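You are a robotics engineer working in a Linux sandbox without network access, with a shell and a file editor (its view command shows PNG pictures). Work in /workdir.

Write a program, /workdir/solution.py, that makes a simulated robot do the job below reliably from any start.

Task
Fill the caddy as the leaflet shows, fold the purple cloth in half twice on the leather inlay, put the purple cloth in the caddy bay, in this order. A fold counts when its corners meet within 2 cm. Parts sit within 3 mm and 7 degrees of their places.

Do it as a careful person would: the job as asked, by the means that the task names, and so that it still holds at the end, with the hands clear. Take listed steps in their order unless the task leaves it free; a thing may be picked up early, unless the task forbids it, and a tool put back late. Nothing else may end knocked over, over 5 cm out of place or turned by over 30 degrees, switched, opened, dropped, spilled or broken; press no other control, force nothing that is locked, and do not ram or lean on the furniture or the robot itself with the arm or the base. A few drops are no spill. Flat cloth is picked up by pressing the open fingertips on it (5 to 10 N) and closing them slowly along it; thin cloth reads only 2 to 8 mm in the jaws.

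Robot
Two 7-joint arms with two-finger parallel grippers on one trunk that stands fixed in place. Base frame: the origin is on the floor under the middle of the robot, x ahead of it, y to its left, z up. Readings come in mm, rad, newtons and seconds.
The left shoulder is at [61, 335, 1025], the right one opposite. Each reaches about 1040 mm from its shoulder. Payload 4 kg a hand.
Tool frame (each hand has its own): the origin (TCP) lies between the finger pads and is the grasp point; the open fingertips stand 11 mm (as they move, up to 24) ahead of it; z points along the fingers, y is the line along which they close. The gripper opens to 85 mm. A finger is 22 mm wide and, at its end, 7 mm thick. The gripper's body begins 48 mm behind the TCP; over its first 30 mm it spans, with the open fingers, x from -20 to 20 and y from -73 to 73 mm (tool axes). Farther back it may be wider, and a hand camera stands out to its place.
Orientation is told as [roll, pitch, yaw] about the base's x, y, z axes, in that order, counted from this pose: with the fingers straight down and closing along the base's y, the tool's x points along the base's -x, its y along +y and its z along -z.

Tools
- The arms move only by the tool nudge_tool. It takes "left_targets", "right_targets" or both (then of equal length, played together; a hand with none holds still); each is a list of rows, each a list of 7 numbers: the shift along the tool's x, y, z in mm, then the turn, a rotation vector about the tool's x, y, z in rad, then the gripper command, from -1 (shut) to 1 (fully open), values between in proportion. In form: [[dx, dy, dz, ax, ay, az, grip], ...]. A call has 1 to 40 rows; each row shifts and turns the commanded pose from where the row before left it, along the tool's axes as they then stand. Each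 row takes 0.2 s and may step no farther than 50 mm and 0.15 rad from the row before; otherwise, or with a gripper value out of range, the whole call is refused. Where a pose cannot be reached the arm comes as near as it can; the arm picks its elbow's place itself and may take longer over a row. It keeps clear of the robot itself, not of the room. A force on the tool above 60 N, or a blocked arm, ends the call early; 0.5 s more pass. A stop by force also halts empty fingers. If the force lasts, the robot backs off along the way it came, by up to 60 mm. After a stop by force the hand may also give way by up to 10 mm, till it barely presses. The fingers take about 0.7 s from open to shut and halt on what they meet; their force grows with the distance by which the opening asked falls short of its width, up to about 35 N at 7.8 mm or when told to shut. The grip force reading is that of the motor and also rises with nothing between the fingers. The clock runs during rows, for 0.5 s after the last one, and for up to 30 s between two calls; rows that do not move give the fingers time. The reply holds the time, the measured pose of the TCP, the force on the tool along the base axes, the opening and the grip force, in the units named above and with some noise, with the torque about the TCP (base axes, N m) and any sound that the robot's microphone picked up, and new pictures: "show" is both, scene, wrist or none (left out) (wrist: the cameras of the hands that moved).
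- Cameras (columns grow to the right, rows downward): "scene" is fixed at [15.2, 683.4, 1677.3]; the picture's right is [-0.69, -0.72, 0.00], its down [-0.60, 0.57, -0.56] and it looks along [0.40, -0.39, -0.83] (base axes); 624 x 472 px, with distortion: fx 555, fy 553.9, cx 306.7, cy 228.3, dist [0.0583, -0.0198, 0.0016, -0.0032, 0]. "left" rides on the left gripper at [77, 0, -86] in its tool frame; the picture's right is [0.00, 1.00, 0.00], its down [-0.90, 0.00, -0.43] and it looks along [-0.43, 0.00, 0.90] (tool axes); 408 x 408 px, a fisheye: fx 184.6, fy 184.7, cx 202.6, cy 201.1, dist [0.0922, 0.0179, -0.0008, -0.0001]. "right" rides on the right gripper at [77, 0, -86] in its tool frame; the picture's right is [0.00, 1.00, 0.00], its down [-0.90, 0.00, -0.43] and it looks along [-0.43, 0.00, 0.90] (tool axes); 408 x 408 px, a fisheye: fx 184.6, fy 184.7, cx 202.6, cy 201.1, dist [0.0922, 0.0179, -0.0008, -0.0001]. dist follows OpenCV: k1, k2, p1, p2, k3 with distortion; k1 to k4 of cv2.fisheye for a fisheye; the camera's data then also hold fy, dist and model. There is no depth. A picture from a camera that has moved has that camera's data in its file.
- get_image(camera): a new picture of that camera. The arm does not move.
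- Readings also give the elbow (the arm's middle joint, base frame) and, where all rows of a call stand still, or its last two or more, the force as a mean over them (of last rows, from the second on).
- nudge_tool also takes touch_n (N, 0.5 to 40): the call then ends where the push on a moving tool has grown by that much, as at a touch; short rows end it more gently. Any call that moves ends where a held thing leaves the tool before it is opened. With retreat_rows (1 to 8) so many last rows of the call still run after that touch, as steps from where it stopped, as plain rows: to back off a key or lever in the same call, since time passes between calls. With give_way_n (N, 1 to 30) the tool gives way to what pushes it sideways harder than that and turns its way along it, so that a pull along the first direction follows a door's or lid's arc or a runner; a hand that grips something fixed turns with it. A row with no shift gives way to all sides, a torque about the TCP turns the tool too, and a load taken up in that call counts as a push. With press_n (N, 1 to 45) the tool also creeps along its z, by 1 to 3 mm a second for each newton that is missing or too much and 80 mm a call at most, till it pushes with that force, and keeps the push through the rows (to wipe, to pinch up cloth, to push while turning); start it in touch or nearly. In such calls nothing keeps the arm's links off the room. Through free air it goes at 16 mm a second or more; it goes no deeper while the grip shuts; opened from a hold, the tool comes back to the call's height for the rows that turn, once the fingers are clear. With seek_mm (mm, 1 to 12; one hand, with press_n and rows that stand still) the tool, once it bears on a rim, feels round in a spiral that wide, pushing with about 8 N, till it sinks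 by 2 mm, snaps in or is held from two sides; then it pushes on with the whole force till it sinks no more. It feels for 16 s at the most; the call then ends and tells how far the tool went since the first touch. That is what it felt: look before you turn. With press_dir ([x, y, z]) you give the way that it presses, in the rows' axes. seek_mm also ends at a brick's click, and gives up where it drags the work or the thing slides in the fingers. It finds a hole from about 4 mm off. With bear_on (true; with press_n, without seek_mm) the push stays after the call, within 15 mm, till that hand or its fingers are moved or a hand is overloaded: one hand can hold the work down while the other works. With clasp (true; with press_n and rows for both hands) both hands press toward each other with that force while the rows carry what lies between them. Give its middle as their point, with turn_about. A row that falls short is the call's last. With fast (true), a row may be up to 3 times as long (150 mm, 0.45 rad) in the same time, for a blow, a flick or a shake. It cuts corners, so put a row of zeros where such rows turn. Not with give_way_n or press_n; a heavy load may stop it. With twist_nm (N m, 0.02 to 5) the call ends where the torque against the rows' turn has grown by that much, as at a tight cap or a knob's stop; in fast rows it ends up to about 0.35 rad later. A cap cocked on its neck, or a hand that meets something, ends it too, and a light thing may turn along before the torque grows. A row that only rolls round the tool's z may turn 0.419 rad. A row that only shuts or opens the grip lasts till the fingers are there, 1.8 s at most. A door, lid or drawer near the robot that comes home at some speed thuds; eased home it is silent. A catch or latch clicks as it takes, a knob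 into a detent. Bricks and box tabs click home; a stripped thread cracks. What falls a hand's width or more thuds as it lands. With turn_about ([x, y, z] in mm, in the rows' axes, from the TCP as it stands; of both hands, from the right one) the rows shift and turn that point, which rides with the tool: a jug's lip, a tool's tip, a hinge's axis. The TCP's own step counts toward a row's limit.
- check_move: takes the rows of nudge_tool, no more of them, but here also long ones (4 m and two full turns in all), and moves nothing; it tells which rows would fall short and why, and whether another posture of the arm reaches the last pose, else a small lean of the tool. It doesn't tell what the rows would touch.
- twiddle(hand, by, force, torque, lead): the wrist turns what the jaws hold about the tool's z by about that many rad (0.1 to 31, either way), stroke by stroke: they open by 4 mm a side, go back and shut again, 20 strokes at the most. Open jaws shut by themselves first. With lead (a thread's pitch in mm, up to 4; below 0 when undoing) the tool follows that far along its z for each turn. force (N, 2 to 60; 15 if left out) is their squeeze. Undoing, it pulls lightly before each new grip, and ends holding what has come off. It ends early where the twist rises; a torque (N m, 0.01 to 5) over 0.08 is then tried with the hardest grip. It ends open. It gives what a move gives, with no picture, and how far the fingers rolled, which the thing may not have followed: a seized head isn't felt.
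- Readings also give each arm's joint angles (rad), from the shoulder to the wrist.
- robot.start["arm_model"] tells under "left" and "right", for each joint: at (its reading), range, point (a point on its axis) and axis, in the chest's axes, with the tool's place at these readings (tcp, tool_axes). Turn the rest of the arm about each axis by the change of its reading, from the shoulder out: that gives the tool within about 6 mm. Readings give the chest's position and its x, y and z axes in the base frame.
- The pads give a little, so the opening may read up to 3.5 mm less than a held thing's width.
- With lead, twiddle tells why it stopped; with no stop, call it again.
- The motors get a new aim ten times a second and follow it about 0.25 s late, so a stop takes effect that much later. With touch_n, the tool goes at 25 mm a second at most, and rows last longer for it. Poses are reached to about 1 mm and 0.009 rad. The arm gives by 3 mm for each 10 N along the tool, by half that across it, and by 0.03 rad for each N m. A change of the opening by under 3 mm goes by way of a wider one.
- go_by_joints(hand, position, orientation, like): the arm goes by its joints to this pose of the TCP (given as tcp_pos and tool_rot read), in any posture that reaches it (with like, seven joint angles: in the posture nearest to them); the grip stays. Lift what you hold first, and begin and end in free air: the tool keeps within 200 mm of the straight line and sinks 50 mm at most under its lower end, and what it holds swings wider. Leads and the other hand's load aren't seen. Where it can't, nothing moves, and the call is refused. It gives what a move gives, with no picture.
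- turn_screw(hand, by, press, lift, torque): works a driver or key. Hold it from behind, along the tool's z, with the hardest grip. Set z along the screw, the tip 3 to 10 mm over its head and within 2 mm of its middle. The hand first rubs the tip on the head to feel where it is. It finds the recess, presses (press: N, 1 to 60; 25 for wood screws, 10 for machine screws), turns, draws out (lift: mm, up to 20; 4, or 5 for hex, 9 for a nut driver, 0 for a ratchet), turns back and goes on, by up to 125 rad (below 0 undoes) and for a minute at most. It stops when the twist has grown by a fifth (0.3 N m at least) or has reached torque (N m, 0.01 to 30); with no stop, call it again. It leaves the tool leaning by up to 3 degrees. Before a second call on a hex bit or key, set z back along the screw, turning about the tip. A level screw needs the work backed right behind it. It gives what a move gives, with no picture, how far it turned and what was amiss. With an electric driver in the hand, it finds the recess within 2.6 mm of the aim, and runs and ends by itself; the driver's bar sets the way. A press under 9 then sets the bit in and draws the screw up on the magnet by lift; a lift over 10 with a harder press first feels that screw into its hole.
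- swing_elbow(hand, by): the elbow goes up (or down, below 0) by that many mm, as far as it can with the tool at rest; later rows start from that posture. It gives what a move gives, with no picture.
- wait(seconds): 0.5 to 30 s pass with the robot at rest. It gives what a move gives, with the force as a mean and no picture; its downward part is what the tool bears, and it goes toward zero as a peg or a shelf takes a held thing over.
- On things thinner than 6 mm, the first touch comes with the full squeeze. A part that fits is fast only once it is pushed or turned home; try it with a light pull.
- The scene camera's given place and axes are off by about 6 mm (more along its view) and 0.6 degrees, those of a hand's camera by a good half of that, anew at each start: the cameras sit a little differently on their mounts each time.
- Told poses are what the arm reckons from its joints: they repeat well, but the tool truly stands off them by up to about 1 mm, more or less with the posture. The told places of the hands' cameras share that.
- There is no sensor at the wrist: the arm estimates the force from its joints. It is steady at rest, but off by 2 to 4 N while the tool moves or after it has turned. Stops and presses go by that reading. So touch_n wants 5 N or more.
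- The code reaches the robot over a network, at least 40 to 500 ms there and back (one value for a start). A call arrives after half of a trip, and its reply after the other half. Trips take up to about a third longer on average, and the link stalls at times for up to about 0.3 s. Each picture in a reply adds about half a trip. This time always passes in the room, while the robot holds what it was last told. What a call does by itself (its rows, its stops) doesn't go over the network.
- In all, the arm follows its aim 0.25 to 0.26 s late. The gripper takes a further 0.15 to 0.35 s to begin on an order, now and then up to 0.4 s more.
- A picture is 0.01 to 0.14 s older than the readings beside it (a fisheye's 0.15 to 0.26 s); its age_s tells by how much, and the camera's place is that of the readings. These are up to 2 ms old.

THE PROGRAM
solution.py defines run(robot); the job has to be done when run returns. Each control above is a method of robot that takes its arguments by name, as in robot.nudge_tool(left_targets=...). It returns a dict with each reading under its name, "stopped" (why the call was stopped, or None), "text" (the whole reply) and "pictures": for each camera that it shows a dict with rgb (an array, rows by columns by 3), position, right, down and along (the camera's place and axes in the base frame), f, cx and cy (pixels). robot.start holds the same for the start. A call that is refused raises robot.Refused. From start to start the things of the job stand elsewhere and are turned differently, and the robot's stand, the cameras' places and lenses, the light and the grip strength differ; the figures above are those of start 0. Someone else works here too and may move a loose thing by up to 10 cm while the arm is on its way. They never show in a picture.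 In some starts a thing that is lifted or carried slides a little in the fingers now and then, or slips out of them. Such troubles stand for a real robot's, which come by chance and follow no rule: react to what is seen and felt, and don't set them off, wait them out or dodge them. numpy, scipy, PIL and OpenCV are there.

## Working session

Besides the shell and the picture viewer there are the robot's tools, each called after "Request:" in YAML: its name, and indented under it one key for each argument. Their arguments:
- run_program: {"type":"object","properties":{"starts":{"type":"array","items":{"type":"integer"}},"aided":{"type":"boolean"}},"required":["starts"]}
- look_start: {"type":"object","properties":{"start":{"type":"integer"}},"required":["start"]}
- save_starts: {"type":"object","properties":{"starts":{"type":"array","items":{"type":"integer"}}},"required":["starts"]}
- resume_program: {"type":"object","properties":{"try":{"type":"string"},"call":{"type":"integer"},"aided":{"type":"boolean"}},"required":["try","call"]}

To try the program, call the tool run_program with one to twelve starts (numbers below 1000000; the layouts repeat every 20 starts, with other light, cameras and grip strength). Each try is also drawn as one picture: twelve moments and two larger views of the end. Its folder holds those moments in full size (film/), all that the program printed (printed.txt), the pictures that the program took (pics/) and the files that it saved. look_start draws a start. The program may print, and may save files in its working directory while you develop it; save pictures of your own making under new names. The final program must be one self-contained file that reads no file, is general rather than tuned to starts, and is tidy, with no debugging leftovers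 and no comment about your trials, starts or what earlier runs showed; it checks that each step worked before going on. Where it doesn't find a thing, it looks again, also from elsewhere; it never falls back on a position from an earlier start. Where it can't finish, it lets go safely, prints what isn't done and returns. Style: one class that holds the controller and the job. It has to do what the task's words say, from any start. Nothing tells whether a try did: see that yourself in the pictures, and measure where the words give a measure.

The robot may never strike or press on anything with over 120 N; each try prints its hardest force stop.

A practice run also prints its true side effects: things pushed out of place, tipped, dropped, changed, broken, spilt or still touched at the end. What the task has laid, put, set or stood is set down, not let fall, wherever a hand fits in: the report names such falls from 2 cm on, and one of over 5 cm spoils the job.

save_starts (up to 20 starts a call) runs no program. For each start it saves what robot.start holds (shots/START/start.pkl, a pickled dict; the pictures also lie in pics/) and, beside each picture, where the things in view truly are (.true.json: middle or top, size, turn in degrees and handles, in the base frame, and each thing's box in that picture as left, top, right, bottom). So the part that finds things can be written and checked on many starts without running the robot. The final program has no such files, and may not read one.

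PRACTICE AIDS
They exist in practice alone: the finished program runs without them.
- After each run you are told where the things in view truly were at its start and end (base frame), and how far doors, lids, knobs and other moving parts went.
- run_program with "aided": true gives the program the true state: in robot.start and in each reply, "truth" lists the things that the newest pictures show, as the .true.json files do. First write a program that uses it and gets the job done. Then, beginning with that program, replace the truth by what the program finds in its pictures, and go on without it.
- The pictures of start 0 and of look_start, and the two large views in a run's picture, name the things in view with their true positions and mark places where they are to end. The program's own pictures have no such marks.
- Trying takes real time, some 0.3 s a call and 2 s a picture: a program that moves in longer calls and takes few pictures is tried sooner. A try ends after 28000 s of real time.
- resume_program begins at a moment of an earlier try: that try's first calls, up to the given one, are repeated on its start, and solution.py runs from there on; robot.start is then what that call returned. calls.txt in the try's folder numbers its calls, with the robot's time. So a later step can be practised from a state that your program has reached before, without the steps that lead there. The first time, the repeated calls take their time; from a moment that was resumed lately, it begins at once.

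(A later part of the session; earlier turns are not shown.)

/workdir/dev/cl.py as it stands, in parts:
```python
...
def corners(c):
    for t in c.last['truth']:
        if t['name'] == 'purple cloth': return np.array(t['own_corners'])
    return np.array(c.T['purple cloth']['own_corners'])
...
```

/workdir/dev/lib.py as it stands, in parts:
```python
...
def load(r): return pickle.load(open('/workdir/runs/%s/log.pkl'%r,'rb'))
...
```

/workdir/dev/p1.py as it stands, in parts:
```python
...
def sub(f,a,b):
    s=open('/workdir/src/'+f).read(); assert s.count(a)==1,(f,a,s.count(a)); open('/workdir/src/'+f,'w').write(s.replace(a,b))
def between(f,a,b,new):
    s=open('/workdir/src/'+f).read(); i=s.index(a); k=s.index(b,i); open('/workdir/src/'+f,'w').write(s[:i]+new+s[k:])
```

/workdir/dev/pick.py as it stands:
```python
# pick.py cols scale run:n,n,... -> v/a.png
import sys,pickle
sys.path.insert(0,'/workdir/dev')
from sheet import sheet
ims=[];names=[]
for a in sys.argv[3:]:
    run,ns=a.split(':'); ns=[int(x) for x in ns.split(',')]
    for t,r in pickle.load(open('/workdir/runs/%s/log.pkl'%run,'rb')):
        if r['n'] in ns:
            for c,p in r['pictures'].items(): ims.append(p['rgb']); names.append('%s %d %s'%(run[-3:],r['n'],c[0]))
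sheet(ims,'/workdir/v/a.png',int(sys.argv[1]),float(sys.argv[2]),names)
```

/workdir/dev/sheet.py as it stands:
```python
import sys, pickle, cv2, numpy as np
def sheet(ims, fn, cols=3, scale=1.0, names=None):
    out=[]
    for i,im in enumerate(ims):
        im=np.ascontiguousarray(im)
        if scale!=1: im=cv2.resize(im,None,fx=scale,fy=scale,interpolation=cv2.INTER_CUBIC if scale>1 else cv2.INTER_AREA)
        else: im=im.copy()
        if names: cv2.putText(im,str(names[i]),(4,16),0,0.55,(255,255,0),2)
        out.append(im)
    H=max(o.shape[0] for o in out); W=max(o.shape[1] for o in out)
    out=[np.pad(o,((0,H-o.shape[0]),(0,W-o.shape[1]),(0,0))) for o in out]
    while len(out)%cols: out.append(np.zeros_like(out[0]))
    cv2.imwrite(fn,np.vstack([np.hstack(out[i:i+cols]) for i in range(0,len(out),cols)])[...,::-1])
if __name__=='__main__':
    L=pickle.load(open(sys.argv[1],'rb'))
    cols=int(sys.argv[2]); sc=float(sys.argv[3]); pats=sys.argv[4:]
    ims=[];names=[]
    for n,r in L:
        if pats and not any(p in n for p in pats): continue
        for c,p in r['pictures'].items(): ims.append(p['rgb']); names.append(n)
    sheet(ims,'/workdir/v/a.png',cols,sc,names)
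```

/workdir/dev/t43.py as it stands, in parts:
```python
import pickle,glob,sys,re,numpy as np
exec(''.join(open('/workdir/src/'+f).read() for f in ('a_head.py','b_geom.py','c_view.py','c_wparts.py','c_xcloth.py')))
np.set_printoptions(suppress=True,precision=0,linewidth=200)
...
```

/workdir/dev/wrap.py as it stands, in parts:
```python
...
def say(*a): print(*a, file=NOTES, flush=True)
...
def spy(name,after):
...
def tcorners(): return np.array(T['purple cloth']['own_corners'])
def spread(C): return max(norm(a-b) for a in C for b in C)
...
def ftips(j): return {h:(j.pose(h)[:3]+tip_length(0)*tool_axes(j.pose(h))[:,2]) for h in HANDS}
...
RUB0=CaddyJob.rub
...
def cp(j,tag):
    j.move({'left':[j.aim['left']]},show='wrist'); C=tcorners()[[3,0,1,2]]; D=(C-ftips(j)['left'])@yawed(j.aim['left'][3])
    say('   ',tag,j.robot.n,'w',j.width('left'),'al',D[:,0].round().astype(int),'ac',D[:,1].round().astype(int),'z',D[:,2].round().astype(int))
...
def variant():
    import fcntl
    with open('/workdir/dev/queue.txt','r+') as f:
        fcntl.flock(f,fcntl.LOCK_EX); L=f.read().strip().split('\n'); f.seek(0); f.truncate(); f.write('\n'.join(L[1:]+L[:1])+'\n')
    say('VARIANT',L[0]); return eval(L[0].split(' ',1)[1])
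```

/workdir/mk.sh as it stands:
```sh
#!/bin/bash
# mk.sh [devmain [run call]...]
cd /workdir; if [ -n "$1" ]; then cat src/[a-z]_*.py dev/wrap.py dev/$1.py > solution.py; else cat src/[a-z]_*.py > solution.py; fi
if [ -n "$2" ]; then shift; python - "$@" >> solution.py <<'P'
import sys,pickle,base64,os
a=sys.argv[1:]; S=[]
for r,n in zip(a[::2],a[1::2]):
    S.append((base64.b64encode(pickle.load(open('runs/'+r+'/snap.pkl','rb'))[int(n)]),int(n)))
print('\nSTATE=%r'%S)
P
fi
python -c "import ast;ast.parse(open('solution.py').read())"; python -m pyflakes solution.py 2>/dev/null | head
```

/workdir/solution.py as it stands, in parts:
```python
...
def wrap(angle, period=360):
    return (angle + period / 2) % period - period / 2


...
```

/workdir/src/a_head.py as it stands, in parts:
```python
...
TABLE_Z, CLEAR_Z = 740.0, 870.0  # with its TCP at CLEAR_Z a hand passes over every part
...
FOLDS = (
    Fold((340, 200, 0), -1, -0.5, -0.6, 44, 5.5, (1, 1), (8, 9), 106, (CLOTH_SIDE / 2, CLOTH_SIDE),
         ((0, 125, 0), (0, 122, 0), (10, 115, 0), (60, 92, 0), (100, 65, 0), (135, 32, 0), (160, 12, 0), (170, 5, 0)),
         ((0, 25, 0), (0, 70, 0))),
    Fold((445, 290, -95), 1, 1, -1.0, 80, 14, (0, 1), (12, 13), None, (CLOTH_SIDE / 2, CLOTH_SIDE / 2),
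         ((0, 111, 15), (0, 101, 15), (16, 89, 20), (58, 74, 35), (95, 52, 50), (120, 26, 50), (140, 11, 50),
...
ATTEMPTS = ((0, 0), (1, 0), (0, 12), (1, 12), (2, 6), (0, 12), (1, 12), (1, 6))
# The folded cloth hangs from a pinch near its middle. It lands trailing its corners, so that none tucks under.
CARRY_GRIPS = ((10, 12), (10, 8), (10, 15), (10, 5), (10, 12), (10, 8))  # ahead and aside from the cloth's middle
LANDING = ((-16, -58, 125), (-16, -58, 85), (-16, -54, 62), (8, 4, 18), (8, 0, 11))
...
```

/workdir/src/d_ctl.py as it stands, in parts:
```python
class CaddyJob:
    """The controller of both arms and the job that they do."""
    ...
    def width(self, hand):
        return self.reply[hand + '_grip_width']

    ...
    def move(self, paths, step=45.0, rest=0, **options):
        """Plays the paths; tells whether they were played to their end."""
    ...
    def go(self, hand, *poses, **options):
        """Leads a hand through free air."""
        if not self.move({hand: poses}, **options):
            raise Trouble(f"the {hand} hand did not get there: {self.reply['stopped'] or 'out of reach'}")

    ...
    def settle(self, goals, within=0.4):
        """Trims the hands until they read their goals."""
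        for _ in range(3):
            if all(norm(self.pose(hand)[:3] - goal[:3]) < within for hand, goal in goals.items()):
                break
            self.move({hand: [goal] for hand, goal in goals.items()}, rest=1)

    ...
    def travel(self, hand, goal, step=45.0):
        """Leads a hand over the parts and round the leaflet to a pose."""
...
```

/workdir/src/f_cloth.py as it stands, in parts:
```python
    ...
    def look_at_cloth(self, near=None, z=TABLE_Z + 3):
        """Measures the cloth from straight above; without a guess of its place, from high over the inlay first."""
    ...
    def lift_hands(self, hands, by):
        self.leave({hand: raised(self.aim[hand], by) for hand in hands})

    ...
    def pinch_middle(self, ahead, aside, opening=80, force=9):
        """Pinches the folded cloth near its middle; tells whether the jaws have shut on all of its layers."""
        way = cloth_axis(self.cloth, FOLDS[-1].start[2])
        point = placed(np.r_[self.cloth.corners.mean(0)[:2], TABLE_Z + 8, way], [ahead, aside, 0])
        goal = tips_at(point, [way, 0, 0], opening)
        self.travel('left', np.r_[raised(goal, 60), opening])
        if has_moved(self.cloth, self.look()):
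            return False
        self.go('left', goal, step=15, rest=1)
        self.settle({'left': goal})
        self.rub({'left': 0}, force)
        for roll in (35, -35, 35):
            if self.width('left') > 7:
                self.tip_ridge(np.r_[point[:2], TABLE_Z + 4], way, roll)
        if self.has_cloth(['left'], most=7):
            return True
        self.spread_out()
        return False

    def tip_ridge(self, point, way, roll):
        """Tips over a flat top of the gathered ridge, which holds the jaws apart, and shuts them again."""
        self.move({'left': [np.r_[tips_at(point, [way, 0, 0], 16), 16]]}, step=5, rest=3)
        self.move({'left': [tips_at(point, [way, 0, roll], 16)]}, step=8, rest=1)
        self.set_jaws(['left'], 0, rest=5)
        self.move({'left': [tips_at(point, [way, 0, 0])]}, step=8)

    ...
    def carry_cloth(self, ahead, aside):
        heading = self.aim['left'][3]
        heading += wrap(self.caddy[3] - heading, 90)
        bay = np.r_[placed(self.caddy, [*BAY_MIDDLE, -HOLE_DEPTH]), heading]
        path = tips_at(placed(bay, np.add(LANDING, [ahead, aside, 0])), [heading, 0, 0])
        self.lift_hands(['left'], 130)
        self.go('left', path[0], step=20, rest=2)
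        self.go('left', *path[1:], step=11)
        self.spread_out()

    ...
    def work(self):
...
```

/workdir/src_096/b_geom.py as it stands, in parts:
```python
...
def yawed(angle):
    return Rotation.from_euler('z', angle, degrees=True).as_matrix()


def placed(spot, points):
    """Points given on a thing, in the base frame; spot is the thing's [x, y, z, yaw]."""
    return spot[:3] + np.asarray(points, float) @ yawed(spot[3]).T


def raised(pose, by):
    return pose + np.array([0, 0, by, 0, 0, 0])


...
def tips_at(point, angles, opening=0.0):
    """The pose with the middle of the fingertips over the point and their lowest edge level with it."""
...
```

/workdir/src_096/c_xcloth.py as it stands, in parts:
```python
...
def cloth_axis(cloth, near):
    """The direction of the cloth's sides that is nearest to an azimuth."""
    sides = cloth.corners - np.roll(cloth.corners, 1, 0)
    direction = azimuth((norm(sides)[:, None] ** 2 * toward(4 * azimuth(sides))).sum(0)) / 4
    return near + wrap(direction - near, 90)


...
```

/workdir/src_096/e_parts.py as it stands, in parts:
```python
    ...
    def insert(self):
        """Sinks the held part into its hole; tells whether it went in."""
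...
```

```bash
cd /workdir && for r in runs/097_*; do echo -n "${r##*start} "; tail -34 $r/calls.txt | awk '{if(p)printf "%.1f ",$2-p; p=$2}END{print " n="$1}'; done; grep -h "tip_ridge\|  rub\|pinch_middle" runs/09[3-6]*/notes.txt | cut -c1-60 | awk '{printf "%s | ",$0} /pinch_middle/{print ""}' | sed 's/ \+/ /g' | cut -c1-170
```

```text
700 1.7 1.0 1.1 7.9 4.0 4.1 1.8 1.2 1.6 2.2 1.4 0.8 6.0 3.6 2.0 0.8 3.2 0.8 4.0 0.8 1.7 1.0 15.6 2.2 5.2 3.7 8.0 1.6 3.3 0.8 1.4 0.8 0.9  n=243
701 1.1 1.2 1.1 13.9 4.2 4.1 2.2 1.6 1.7 2.1 2.1 0.9 6.1 4.2 2.2 0.9 3.0 1.0 4.1 1.0 1.8 1.2 1.1 1.1 7.6 2.1 5.1 3.7 7.0 1.7 3.3 1.0 1.1  n=229
702 4.8 4.1 2.0 1.3 1.7 2.5 2.2 1.1 6.1 2.3 2.2 0.8 2.7 0.9 4.1 0.9 1.8 1.1 1.0 1.1 7.0 1.5 2.7 2.9 1.9 2.1 3.9 3.7 8.5 1.7 3.3 0.9 1.0  n=239
703 1.1 1.2 1.1 13.1 4.2 4.1 2.0 1.3 1.8 2.2 1.9 0.9 6.2 3.7 2.1 1.0 3.1 0.9 4.0 1.0 2.0 1.2 1.1 1.2 7.6 2.3 4.9 3.9 6.9 1.8 3.3 0.9 1.2  n=239
704 1.0 0.9 1.0 8.8 3.7 4.4 1.8 1.1 1.6 1.8 1.6 0.7 6.0 3.6 2.0 0.7 3.6 0.8 4.4 0.8 1.6 0.9 0.9 1.0 17.0 2.3 4.7 4.4 7.3 1.5 3.2 0.8 0.8  n=246
705 3.9 4.0 2.0 1.1 1.6 2.6 1.9 0.8 6.0 3.5 2.0 0.8 3.3 1.5 3.8 0.8 1.9 0.9 1.0 1.0 7.3 1.9 2.0 2.7 1.8 2.0 4.2 3.6 6.8 1.6 3.1 0.8 0.9  n=253
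706 2.1 0.9 3.0 0.8 3.9 0.8 2.0 1.0 1.0 1.1 7.1 1.4 2.2 2.6 1.9 1.5 1.8 2.5 1.6 1.5 2.1 2.6 1.8 2.1 5.5 3.6 11.7 1.6 3.3 0.8 1.5 0.9 1.0  n=251
707 1.1 1.0 2.7 11.5 4.0 4.7 2.1 1.4 1.7 2.1 1.7 0.9 6.0 4.0 2.1 0.8 3.2 0.9 4.1 0.9 1.7 1.1 1.1 1.1 7.7 2.2 4.8 3.7 6.9 1.7 3.2 1.0 1.0  n=268
708 4.0 4.1 1.8 1.2 1.8 2.2 1.7 0.8 6.0 3.2 2.0 0.9 2.8 0.9 3.9 0.9 1.7 1.0 1.0 1.0 12.5 1.4 2.1 6.6 1.8 2.0 5.2 3.6 7.9 1.8 3.2 0.8 1.0  n=245
709 1.7 1.0 1.0 0.9 7.4 3.8 4.4 1.8 1.1 1.6 2.3 1.8 1.0 6.0 1.9 0.8 2.6 0.7 3.8 0.7 1.7 0.9 1.0 0.9 11.4 2.1 4.6 3.5 6.8 1.7 3.2 0.8 0.9  n=276
710 1.8 0.1 1.0 1.7 1.1 20.4 4.7 4.4 2.1 1.2 1.6 2.4 2.2 0.8 6.0 2.1 0.8 2.6 0.8 4.3 0.8 1.7 1.1 1.0 8.2 2.1 3.8 3.6 7.9 1.6 3.3 0.8 1.0  n=234
711 4.6 4.0 2.0 1.2 1.6 1.8 2.0 0.8 6.0 4.5 2.0 0.8 2.6 0.8 3.9 0.8 1.9 1.0 1.0 1.0 10.4 1.4 2.5 2.4 1.9 2.0 3.8 3.6 7.4 1.6 3.3 0.8 0.9  n=246
 rub 261 w [9.2] | tip_ridge 265 35 w 4.0 | pinch_middle True 10 12 () edges 50.8 -69.0 | 
 rub 232 w [9.9] | tip_ridge 236 35 w 3.4 | pinch_middle True 10 12 () edges 53.1 -70.8 | 
 rub 231 w [3.7] | pinch_middle True 10 12 () edges 54.1 -70.5 | 
 rub 241 w [4.8] | pinch_middle True 10 12 () edges 54.2 -69.2 | 
 rub 231 w [10.9] | tip_ridge 235 35 w 5.9 | pinch_middle True 10 12 () edges 54.6 -71.9 | 
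 rub 232 w [10.8] | tip_ridge 236 35 w 4.0 | pinch_middle True 10 12 () edges 53.4 -68.8 | 
 rub 241 w [3.7] | pinch_middle True 10 12 () edges 53.0 -70.7 | 
 rub 241 w [9.9] | tip_ridge 245 35 w 8.1 | tip_ridge 249 -35 w 8.7 | tip_ridge 253 35 w 8.1 | pinch_middle False 10 12 () edges 52.6 -71.9 | 
 rub 265 w [7.1] | tip_ridge 269 35 w 4.4 | pinch_middle True 10 8 () edges 51.4 -65.5 | 
 rub 299 w [4.8] | pinch_middle True 10 15 () edges 33.9 -65.0 | 
 rub 257 w [3.7] | pinch_middle True 10 12 () edges 51.0 -64.4 | 
 rub 239 w [9.9] | tip_ridge 243 35 w 8.7 | tip_ridge 247 -35 w 3.7 | pinch_middle True 10 12 () edges 53.4 -68.1 | 
 rub 265 w [9.9] | tip_ridge 269 35 w 6.9 | pinch_middle True 10 12 () edges 50.9 -71.5 | 
 rub 243 w [9.6] | tip_ridge 247 35 w 8.1 | tip_ridge 251 -35 w 7.1 | tip_ridge 255 35 w 9.3 | pinch_middle False 10 12 () edges 53.1 -70.2 | 
 rub 268 w [5.3] | pinch_middle True 10 8 () edges 53.2 -65.0 | 
 rub 126 w [6.0] | pinch_middle True -25 12 () edges 63.0 -80.6 | 
 rub 147 w [10.9] | tip_ridge 151 35 w 4.3 | pinch_middle True -10 12 () edges 52.6 -69.2 | 
 rub 179 w [9.0] | tip_ridge 183 35 w 3.5 | pinch_middle True 10 12 () edges 51.6 -73.7 | 
 rub 222 w [9.1] | tip_ridge 226 35 w 3.1 | pinch_middle True -10 12 () edges 53.3 -68.9 | 
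 rub 217 w [4.0] | pinch_middle True 10 12 () edges 51.7 -74.8 | 
 rub 124 w [6.4] | pinch_middle True -10 12 () edges 52.1 -71.7 | 
 rub 151 w [4.4] | pinch_middle True 10 12 () edges 51.4 -72.2 | 
 pinch_middle False 10 12 () edges 50.0 -81.9 | 
 rub 460 w [12.9] | tip_ridge 464 35 w 4.4 | pinch_middle True 10 8 () edges 52.9 -75.9 | 
 rub 257 w [6.1] | pinch_middle True 10 12 () edges 53.2 -72.0 | 
 rub 231 w [7.7] | tip_ridge 235 35 w 6.3 | pinch_middle True 10 12 () edges 55.5 -68.1 | 
 rub 241 w [12.0] | tip_ridge 245 35 w 10.0 | tip_ridge 249 -35 w 4.0 | pinch_middle True 10 12 () edges 53.3 -70.4 | 
 rub 260 w [4.3] | pinch_middle True 10 12 () edges 55.2 -74.2 | 
 rub 254 w [9.2] | tip_ridge 258 35 w 10.0 | tip_ridge 262 -35 w 10.4 | tip_ridge 266 35 w 9.2 | pinch_middle False 10 12 () edges 48.0 -73.3 | 
 rub 277 w [8.8] | tip_ridge 281 35 w 5.6 | pinch_middle True 10 8 () edges 48.5 -65.4 | 
 rub 242 w [3.9] | pinch_middle True 10 12 () edges 52.1 -75.6 | 
 rub 260 w [7.2] | tip_ridge 264 35 w 5.7 | pinch_middle True 10 8 () edges 57.0 -73.0 | 
 rub 239 w [3.6] | pinch_middle True 10 12 () edges 59.5 -71.2 | 
 rub 224 w [4.0] | pinch_middle True 10 12 () edges 53.5 -71.6 | 
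 rub 232 w [7.9] | tip_ridge 236 35 w 3.6 | pinch_middle True 10 12 () edges 57.9 -72.2 | 
 rub 250 w [10.5] | tip_ridge 254 35 w 3.7 | pinch_middle True 10 12 () edges 52.6 -69.8 | 
 rub 238 w [6.5] | pinch_middle True 10 12 () edges 58.5 -70.2 | 
```

```bash
cd /workdir && cat > dev/lastpics.py <<'P'
# lastpics.py run [starts] -> for each start the looks at the cloth from straight above
import sys,glob,json,cv2,numpy as np,os
sys.path.insert(0,'/workdir/dev')
from sheet import sheet
from PIL import Image
ims=[];names=[]
for run in sorted(glob.glob('/workdir/runs/%s_*'%sys.argv[1])):
    if len(sys.argv)>2 and run[-3:] not in sys.argv[2:]: continue
    F=[f for f in sorted(glob.glob(run+'/pics/*_left.png')) if abs(json.load(open(f[:-3]+'json'))['position'][2]-900)<8]
    G=[f for f,g in zip(F,F[1:]+['999']) if int(os.path.basename(g)[:3])-int(os.path.basename(f)[:3])>4]
    for f in G[-3:]:
        im=np.array(Image.open(f).convert('RGB'))[30:250,70:330]; ims.append(im); names.append(run[-3:]+' '+os.path.basename(f)[:3])
sheet(ims,'/workdir/v/a.png',6,1.0,names)
P
python dev/lastpics.py 097 700 701 705 706 708 709 710 711
```

```text
(no output)
```

View /workdir/v/a.png

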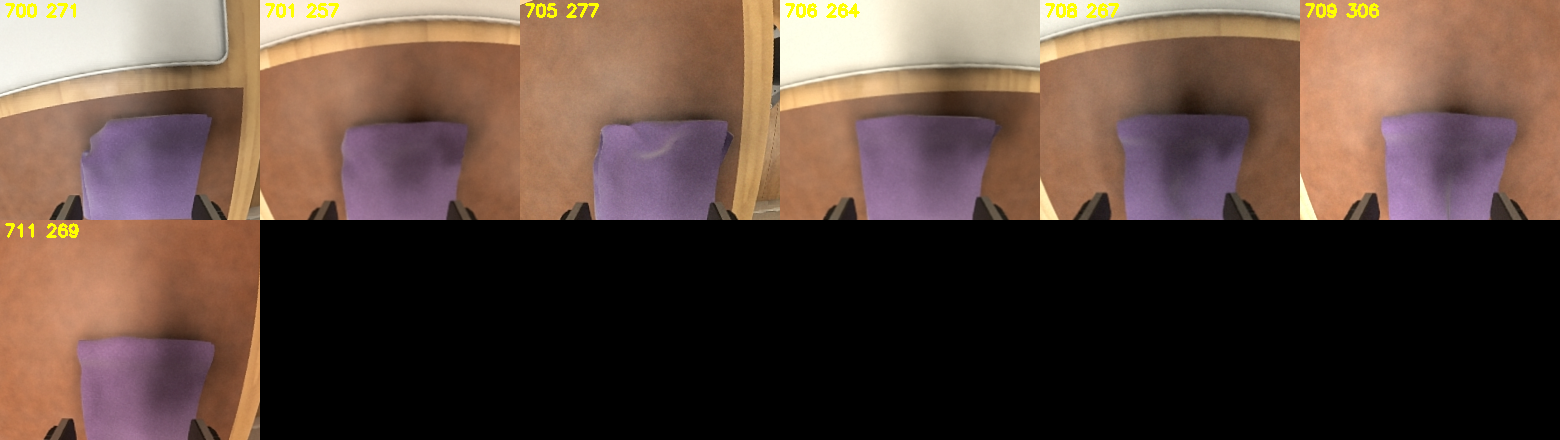

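```bash
cd /workdir && sed -i 's/\[2\]-900)<8/[2]-987)<10/; s/>4\]/>2]/; s/G\[-3:\]/G[-4:]/; s/sheet(ims,\(.*\),6,1.0/sheet(ims,\1,8,0.85/; s/\[30:250,70:330\]/[40:240,90:310]/' dev/lastpics.py && python dev/lastpics.py 097 700 701 705 706 708 709 710 711
```

```text
(no output)
```

View /workdir/v/a.png

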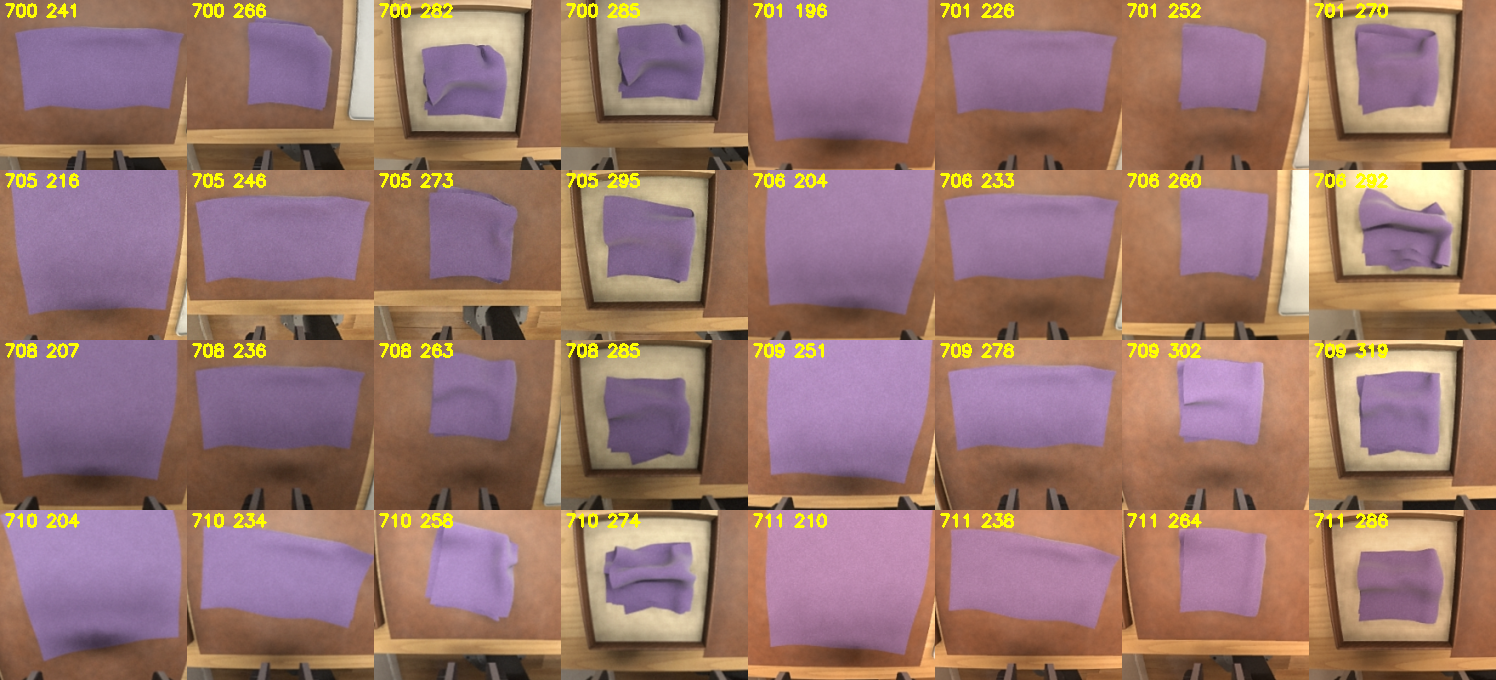

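```bash
cd /workdir && cat > dev/m34.py <<'P'
def cycle(j,turn,ahead,aside,W,force,tip,land=None):
    way=cloth_axis(j.cloth,-95); mid=np.r_[j.cloth.corners.mean(0)[:2],TABLE_Z]; out=[]
    rel=lambda:(tcorners()[[3,0,1,2]]-tcorners().mean(0))@yawed(way)
    D0=rel(); s0=spread(tcorners())
    def peek(tag):
        j.move({'left':[j.aim['left']]},show='wrist'); D=(tcorners()[[3,0,1,2]]-ftips(j)['left'])@yawed(way)
        out.append('%s#%d w%.1f %s'%(tag,j.robot.n,j.width('left'),' '.join(','.join('%d'%x for x in D[:,k].round()) for k in range(3))))
    point=placed(np.r_[mid[:2],TABLE_Z+8,way],[ahead,aside,0]); hd=way+turn
    goal=tips_at(point,[hd,0,0],W)
    j.travel('left',np.r_[raised(goal,60),W]); j.go('left',goal,step=15,rest=1); j.settle({'left':goal})
    RUB0(j,{'left':0},force); peek('pin')
    if tip:
        for roll in (35,-35):
            if j.width('left')>7: j.tip_ridge(np.r_[point[:2],TABLE_Z+4],hd,roll); peek('tip')
    j.lift_hands(['left'],130)
    home=np.r_[j.inlay[:2]+[0,0],TABLE_Z,way]
    path=tips_at(placed(home,np.add(land or LANDING,[ahead,aside,0])),[hd,0,0])
    j.go('left',path[0],step=20,rest=2); peek('hang')
    j.go('left',*path[1:],step=11); peek('down')
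    RUB0(j,{'left':W},5); j.lift_hands(['left'],100); j.look_at_cloth(home)
    way=cloth_axis(j.cloth,-95); D=rel()-D0
    s='CYC %s spread %.0f>%.0f d al %s ac %s top %d #%d\n    '%((turn,ahead,aside,W,force,tip),s0,spread(tcorners()),D[:,0].round().astype(int),D[:,1].round().astype(int),T['purple cloth']['top_z']-740,j.robot.n)+'\n    '.join(out)
    say(s); print(s)
def main(j):
    j.look_at_cloth(j.cloth.corners.mean(0))
    for v in variant():
        cycle(j,*v)
        if spread(tcorners())>35: break
P
cat > dev/queue.txt <<'P'
0 [(45,0,0,80,9,0)]*2
1 [(0,10,12,60,9,0)]*2
2 [(90,10,0,80,9,0)]*2
P
./mk.sh m34 096_start624 224
```

```text
(no output)
```

Request:
resume_program:
  try: "096_start624"
  call: 224
  aided: true

```text
start 624: the program ran to its end; ended at 533 s after 33 calls; force stops 0; side effects: none; picture: runs/098_start624/film.png
truly, at the start (base frame, mm): silver dip jar middle [395.0, 97.0, 765.0], turned 8.0 degrees; polish bottle middle [562.0, -178.0, 780.0], turned -68.0 degrees; rinse bottle middle [558.0, 100.0, 778.0], turned 171.0 degrees; rouge stick middle [392.0, 12.0, 773.0], turned -128.0 degrees; swab tube middle [639.0, 164.0, 773.0], turned -56.0 degrees; wax stick middle [427.0, -41.0, 774.0], turned -136.0 degrees; dusting brush middle [484.0, 7.0, 780.0], turned -77.0 degrees; purple cloth middle [546.0, 206.0, 740.0], its own corners [[385.0, 292.0, 741.0], [456.0, 53.0, 741.0], [698.0, 123.0, 741.0], [627.0, 361.0, 742.0]], 100% lying open; leather inlay top [520.0, 230.0, 740.0], turned -90.0 degrees; caddy bay top [458.0, 520.0, 745.0], turned -90.0 degrees; grey goods tray middle [492.0, -39.0, 745.0], turned -90.0 degrees; caddy middle [515.0, 520.0, 754.0], turned -90.0 degrees
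truly, at the end (base frame, mm): silver dip jar middle [639.0, 580.0, 770.0], turned 6.0 degrees; polish bottle middle [641.0, 518.0, 785.0], turned -125.0 degrees; rinse bottle middle [642.0, 458.0, 782.0], turned 178.0 degrees; rouge stick middle [582.0, 586.0, 774.0], turned -118.0 degrees; swab tube middle [580.0, 539.0, 777.0], turned -108.0 degrees; wax stick middle [581.0, 493.0, 775.0], turned -134.0 degrees; dusting brush middle [580.0, 450.0, 781.0], turned 4.0 degrees; purple cloth middle [520.0, 224.0, 746.0], its own corners [[466.0, 290.0, 741.0], [460.0, 283.0, 741.0], [484.0, 292.0, 741.0], [483.0, 292.0, 741.0]], 26% lying open; leather inlay top [520.0, 230.0, 740.0], turned -90.0 degrees; caddy bay top [458.0, 520.0, 745.0], turned -90.0 degrees; grey goods tray middle [492.0, -39.0, 745.0], turned -90.0 degrees; caddy middle [515.0, 520.0, 754.0], turned -90.0 degrees; silver care set leaflet middle [839.0, 195.0, 873.0], turned -84.0 degrees
CYC (45, 0, 0, 80, 9, 0) spread 14>15 d al [-1  2 -2  1] ac [ 2 -4 -1  2] top 22 #241
    pin#232 w3.5 -56,-57,-36,-57 -34,-52,-59,-39 22,27,25,21
    hang#235 w3.5 -56,-58,-35,-58 -33,-51,-60,-39 22,26,27,21
    down#237 w3.5 -56,-57,-35,-57 -34,-51,-61,-39 23,27,28,22
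CYC (45, 0, 0, 80, 9, 0) spread 15>26 d al [-1  0  2 -2] ac [ 4 -1 -6  4] top 25 #257
    pin#248 w3.8 -62,-66,-51,-62 -27,-43,-55,-30 23,26,26,20
    hang#251 w3.8 -60,-64,-46,-61 -32,-46,-58,-35 22,26,27,20
    down#253 w3.8 -60,-63,-45,-61 -32,-47,-59,-35 22,26,27,20
```

Request:
resume_program:
  try: "096_start624"
  call: 224
  aided: true

```text
start 624: the program ran to its end; ended at 491 s after 15 calls; force stops 0; side effects: none; picture: runs/099_start624/film.png
truly, at the start (base frame, mm): silver dip jar middle [395.0, 97.0, 765.0], turned 8.0 degrees; polish bottle middle [562.0, -178.0, 780.0], turned -68.0 degrees; rinse bottle middle [558.0, 100.0, 778.0], turned 171.0 degrees; rouge stick middle [392.0, 12.0, 773.0], turned -128.0 degrees; swab tube middle [639.0, 164.0, 773.0], turned -56.0 degrees; wax stick middle [427.0, -41.0, 774.0], turned -136.0 degrees; dusting brush middle [484.0, 7.0, 780.0], turned -77.0 degrees; purple cloth middle [546.0, 206.0, 740.0], its own corners [[385.0, 292.0, 741.0], [456.0, 53.0, 741.0], [698.0, 123.0, 741.0], [627.0, 361.0, 742.0]], 100% lying open; leather inlay top [520.0, 230.0, 740.0], turned -90.0 degrees; caddy bay top [458.0, 520.0, 745.0], turned -90.0 degrees; grey goods tray middle [492.0, -39.0, 745.0], turned -90.0 degrees; caddy middle [515.0, 520.0, 754.0], turned -90.0 degrees
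truly, at the end (base frame, mm): silver dip jar middle [639.0, 580.0, 770.0], turned 6.0 degrees; polish bottle middle [641.0, 518.0, 785.0], turned -125.0 degrees; rinse bottle middle [642.0, 458.0, 782.0], turned 178.0 degrees; swab tube middle [580.0, 539.0, 777.0], turned -108.0 degrees; wax stick middle [581.0, 493.0, 775.0], turned -134.0 degrees; dusting brush middle [580.0, 450.0, 781.0], turned 4.0 degrees; purple cloth middle [518.0, 222.0, 745.0], its own corners [[496.0, 298.0, 744.0], [462.0, 289.0, 741.0], [491.0, 294.0, 741.0], [490.0, 293.0, 742.0]], 28% lying open; leather inlay top [520.0, 230.0, 740.0], turned -90.0 degrees; caddy bay top [458.0, 520.0, 745.0], turned -90.0 degrees; grey goods tray middle [492.0, -39.0, 745.0], turned -90.0 degrees; caddy middle [515.0, 520.0, 754.0], turned -90.0 degrees; silver care set leaflet middle [839.0, 195.0, 873.0], turned -84.0 degrees
CYC (0, 10, 12, 60, 9, 0) spread 14>35 d al [ 1 -4  2  1] ac [  1  12 -15   1] top 27 #239
    pin#230 w3.8 -73,-71,-65,-75 -33,-39,-59,-34 3,6,-1,3
    hang#233 w3.8 -71,-72,-65,-71 -30,-35,-32,-31 -15,-10,-57,-19
    down#235 w3.8 -75,-78,-70,-78 -24,-27,-55,-27 -6,1,-10,-7
```

Request:
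resume_program:
  try: "096_start624"
  call: 224
  aided: true

```text
start 624: the program ran to its end; ended at 498 s after 18 calls; force stops 0; side effects: none; picture: runs/100_start624/film.png
truly, at the start (base frame, mm): silver dip jar middle [395.0, 97.0, 765.0], turned 8.0 degrees; polish bottle middle [562.0, -178.0, 780.0], turned -68.0 degrees; rinse bottle middle [558.0, 100.0, 778.0], turned 171.0 degrees; rouge stick middle [392.0, 12.0, 773.0], turned -128.0 degrees; swab tube middle [639.0, 164.0, 773.0], turned -56.0 degrees; wax stick middle [427.0, -41.0, 774.0], turned -136.0 degrees; dusting brush middle [484.0, 7.0, 780.0], turned -77.0 degrees; purple cloth middle [546.0, 206.0, 740.0], its own corners [[385.0, 292.0, 741.0], [456.0, 53.0, 741.0], [698.0, 123.0, 741.0], [627.0, 361.0, 742.0]], 100% lying open; leather inlay top [520.0, 230.0, 740.0], turned -90.0 degrees; caddy bay top [458.0, 520.0, 745.0], turned -90.0 degrees; grey goods tray middle [492.0, -39.0, 745.0], turned -90.0 degrees; caddy middle [515.0, 520.0, 754.0], turned -90.0 degrees
truly, at the end (base frame, mm): silver dip jar middle [639.0, 580.0, 770.0], turned 6.0 degrees; polish bottle middle [641.0, 518.0, 785.0], turned -125.0 degrees; rinse bottle middle [642.0, 458.0, 782.0], turned 178.0 degrees; rouge stick middle [582.0, 586.0, 774.0], turned -118.0 degrees; swab tube middle [580.0, 539.0, 777.0], turned -108.0 degrees; wax stick middle [581.0, 493.0, 775.0], turned -134.0 degrees; dusting brush middle [580.0, 450.0, 781.0], turned 4.0 degrees; purple cloth middle [515.0, 229.0, 750.0], its own corners [[462.0, 286.0, 741.0], [465.0, 245.0, 740.0], [451.0, 235.0, 745.0], [475.0, 286.0, 741.0]], 23% lying open; leather inlay top [520.0, 230.0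, 740.0], turned -90.0 degrees; caddy bay top [458.0, 520.0, 745.0], turned -90.0 degrees; grey goods tray middle [492.0, -39.0, 745.0], turned -90.0 degrees; caddy middle [515.0, 520.0, 754.0], turned -90.0 degrees; silver care set leaflet middle [839.0, 195.0, 873.0], turned -84.0 degrees
CYC (90, 10, 0, 80, 9, 0) spread 14>57 d al [-23 -20  11  32] ac [  5  -1  10 -14] top 32 #242
    pin#233 w11.5 -41,-43,-37,-48 -49,-56,-62,-51 1,1,-1,0
    hang#236 w11.2 -19,-26,-7,-16 -40,-61,-28,-41 -45,-25,-100,-67
    down#238 w11.2 -45,-42,-20,-10 -45,-57,-53,-69 -3,10,-12,-10
```

```bash
cd /workdir && python dev/pick.py 4 0.9 098_start624:226,232,235,241,248,257
```

```text
(no output)
```

View /workdir/v/a.png

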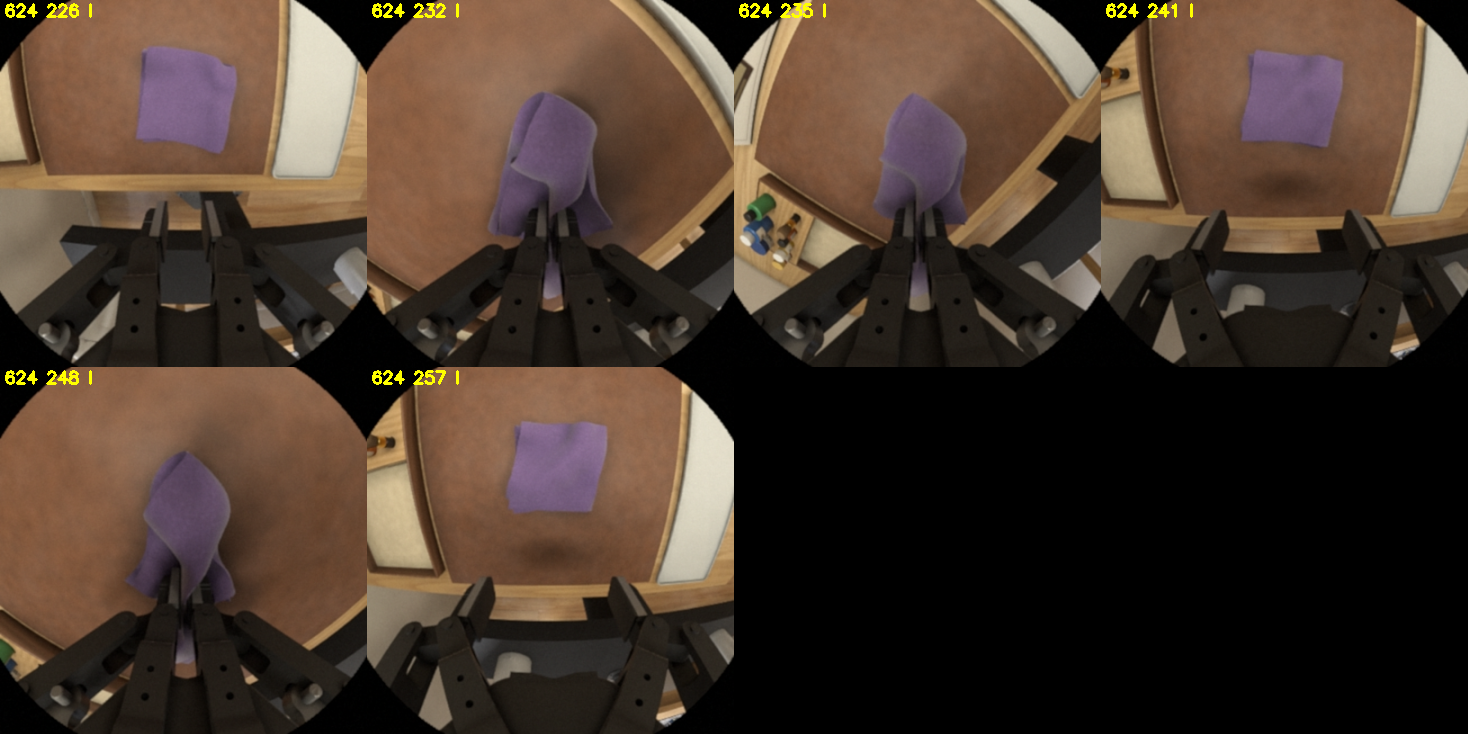

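```bash
cd /workdir && cp solution.py /tmp/dev_last.py; cp runs/097_start700/solution.py final_097.py; python - <<'P'
exec(open('/workdir/dev/p1.py').read())
sub('f_cloth.py',"""        way = cloth_axis(self.cloth, FOLDS[-1].start[2])
        point = placed(np.r_[self.cloth.corners.mean(0)[:2], TABLE_Z + 8, way], [ahead, aside, 0])
""","""        way = cloth_axis(self.cloth, FOLDS[-1].start[2]) + 45
        point = placed(np.r_[self.cloth.corners.mean(0)[:2], TABLE_Z + 8, way], [ahead, aside, 0])
""")
sub('f_cloth.py',"heading += wrap(self.caddy[3] - heading, 90)","heading += wrap(self.caddy[3] + 45 - heading, 90)")
between('a_head.py',"# The folded cloth hangs from","Grip = ","""# The folded cloth is pinched along the diagonal through its loose corners, which ride on the stiff ridge.
CARRY_GRIPS = ((0, 0), (6, 0), (-6, 0), (0, 4), (0, -4), (0, 0))  # along that diagonal and aside, from the middle
LANDING = ((-30, 0, 125), (-30, 0, 62), (4, 0, 18), (0, 0, 11))
""")
P
cat > dev/m35.py <<'P'
LANDS={'T':((-30, 0, 125), (-30, 0, 62), (4, 0, 18), (0, 0, 11)),'S':((0,0,125),(0,0,62),(0,0,11)),'D':((-52,-30,125),(-52,-30,85),(-50,-27,62),(8,-3,18),(6,-6,11))}
def cycle(j,ahead,aside,W,force,land,z0=0):
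    way=cloth_axis(j.cloth,-95); mid=np.r_[j.cloth.corners.mean(0)[:2],TABLE_Z]; out=[]
    rel=lambda:(tcorners()[[3,0,1,2]]-tcorners().mean(0))@yawed(way)
    D0=rel(); s0=spread(tcorners()); hd=way+45
    point=placed(np.r_[mid[:2],TABLE_Z+8+z0,hd],[ahead,aside,0])
    goal=tips_at(point,[hd,0,0],W)
    j.travel('left',np.r_[raised(goal,60),W]); j.go('left',goal,step=15,rest=1); j.settle({'left':goal})
    RUB0(j,{'left':0},force); w=j.width('left')
    j.lift_hands(['left'],130)
    home=np.r_[j.inlay[:2],TABLE_Z,-45]
    path=tips_at(placed(home,np.add(LANDS[land],[ahead,aside,0])),[-45,0,0])
    j.go('left',path[0],step=20,rest=2,show='wrist'); z=tcorners()[[3,0,1,2],2]-ftips(j)['left'][2]
    j.go('left',*path[1:],step=11)
    RUB0(j,{'left':W},5); j.lift_hands(['left'],100); j.look_at_cloth(home)
    way=cloth_axis(j.cloth,-95); D=rel()-D0
    say('CYC %s w %.1f z %s spread %.0f>%.0f d al %s ac %s top %d #%d'%((ahead,aside,W,force,land),w,z.round().astype(int),s0,spread(tcorners()),D[:,0].round().astype(int),D[:,1].round().astype(int),T['purple cloth']['top_z']-740,j.robot.n))
def main(j):
    global CARRY_GRIPS,LANDING
    (a,land),more=variant(); CARRY_GRIPS=((a,0),)+CARRY_GRIPS; LANDING=LANDS[land]
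    spy('are_even',lambda j,o,f,fold:say('    flaps',f.round().astype(int).tolist(),o))
    spy('look_at_cloth',lambda j,o,*a:say('    top',int(T['purple cloth']['top_z']-740),T['purple cloth']['lies_open']))
    so=CaddyJob.spread_out
    def spread_out(j):
        if j.opening['left']==0: cp(j,'cdown')
        so(j)
    CaddyJob.spread_out=spread_out
    j.work()
    for k,v in enumerate(more):
        if spread(tcorners())>40: break
        cycle(j,*v,z0=5*(k==0))
P
cat > dev/queue.txt <<'P'
0 (0,'T'),[(15,0,80,9,'S'),(-15,0,80,9,'T')]
1 (0,'S'),[(-15,0,80,9,'T'),(15,0,80,9,'S')]
2 (15,'T'),[(0,0,80,9,'S'),(0,0,66,9,'T')]
3 (-15,'S'),[(0,0,66,9,'S'),(0,0,80,9,'T')]
P
./mk.sh m35; grep -n "def go" -A8 src/d_ctl.py | head -24
```

```text
84:    def go(self, hand, *poses, **options):
85-        """Leads a hand through free air."""
86-        if not self.move({hand: poses}, **options):
87-            raise Trouble(f"the {hand} hand did not get there: {self.reply['stopped'] or 'out of reach'}")
88-
89-    def feel(self, hand, pose, force=8):
90-        """Leads a hand gently toward a pose; tells whether it touched something on the way."""
91-        return not self.move({hand: [pose]}, step=10, touch_n=force)
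92-
```

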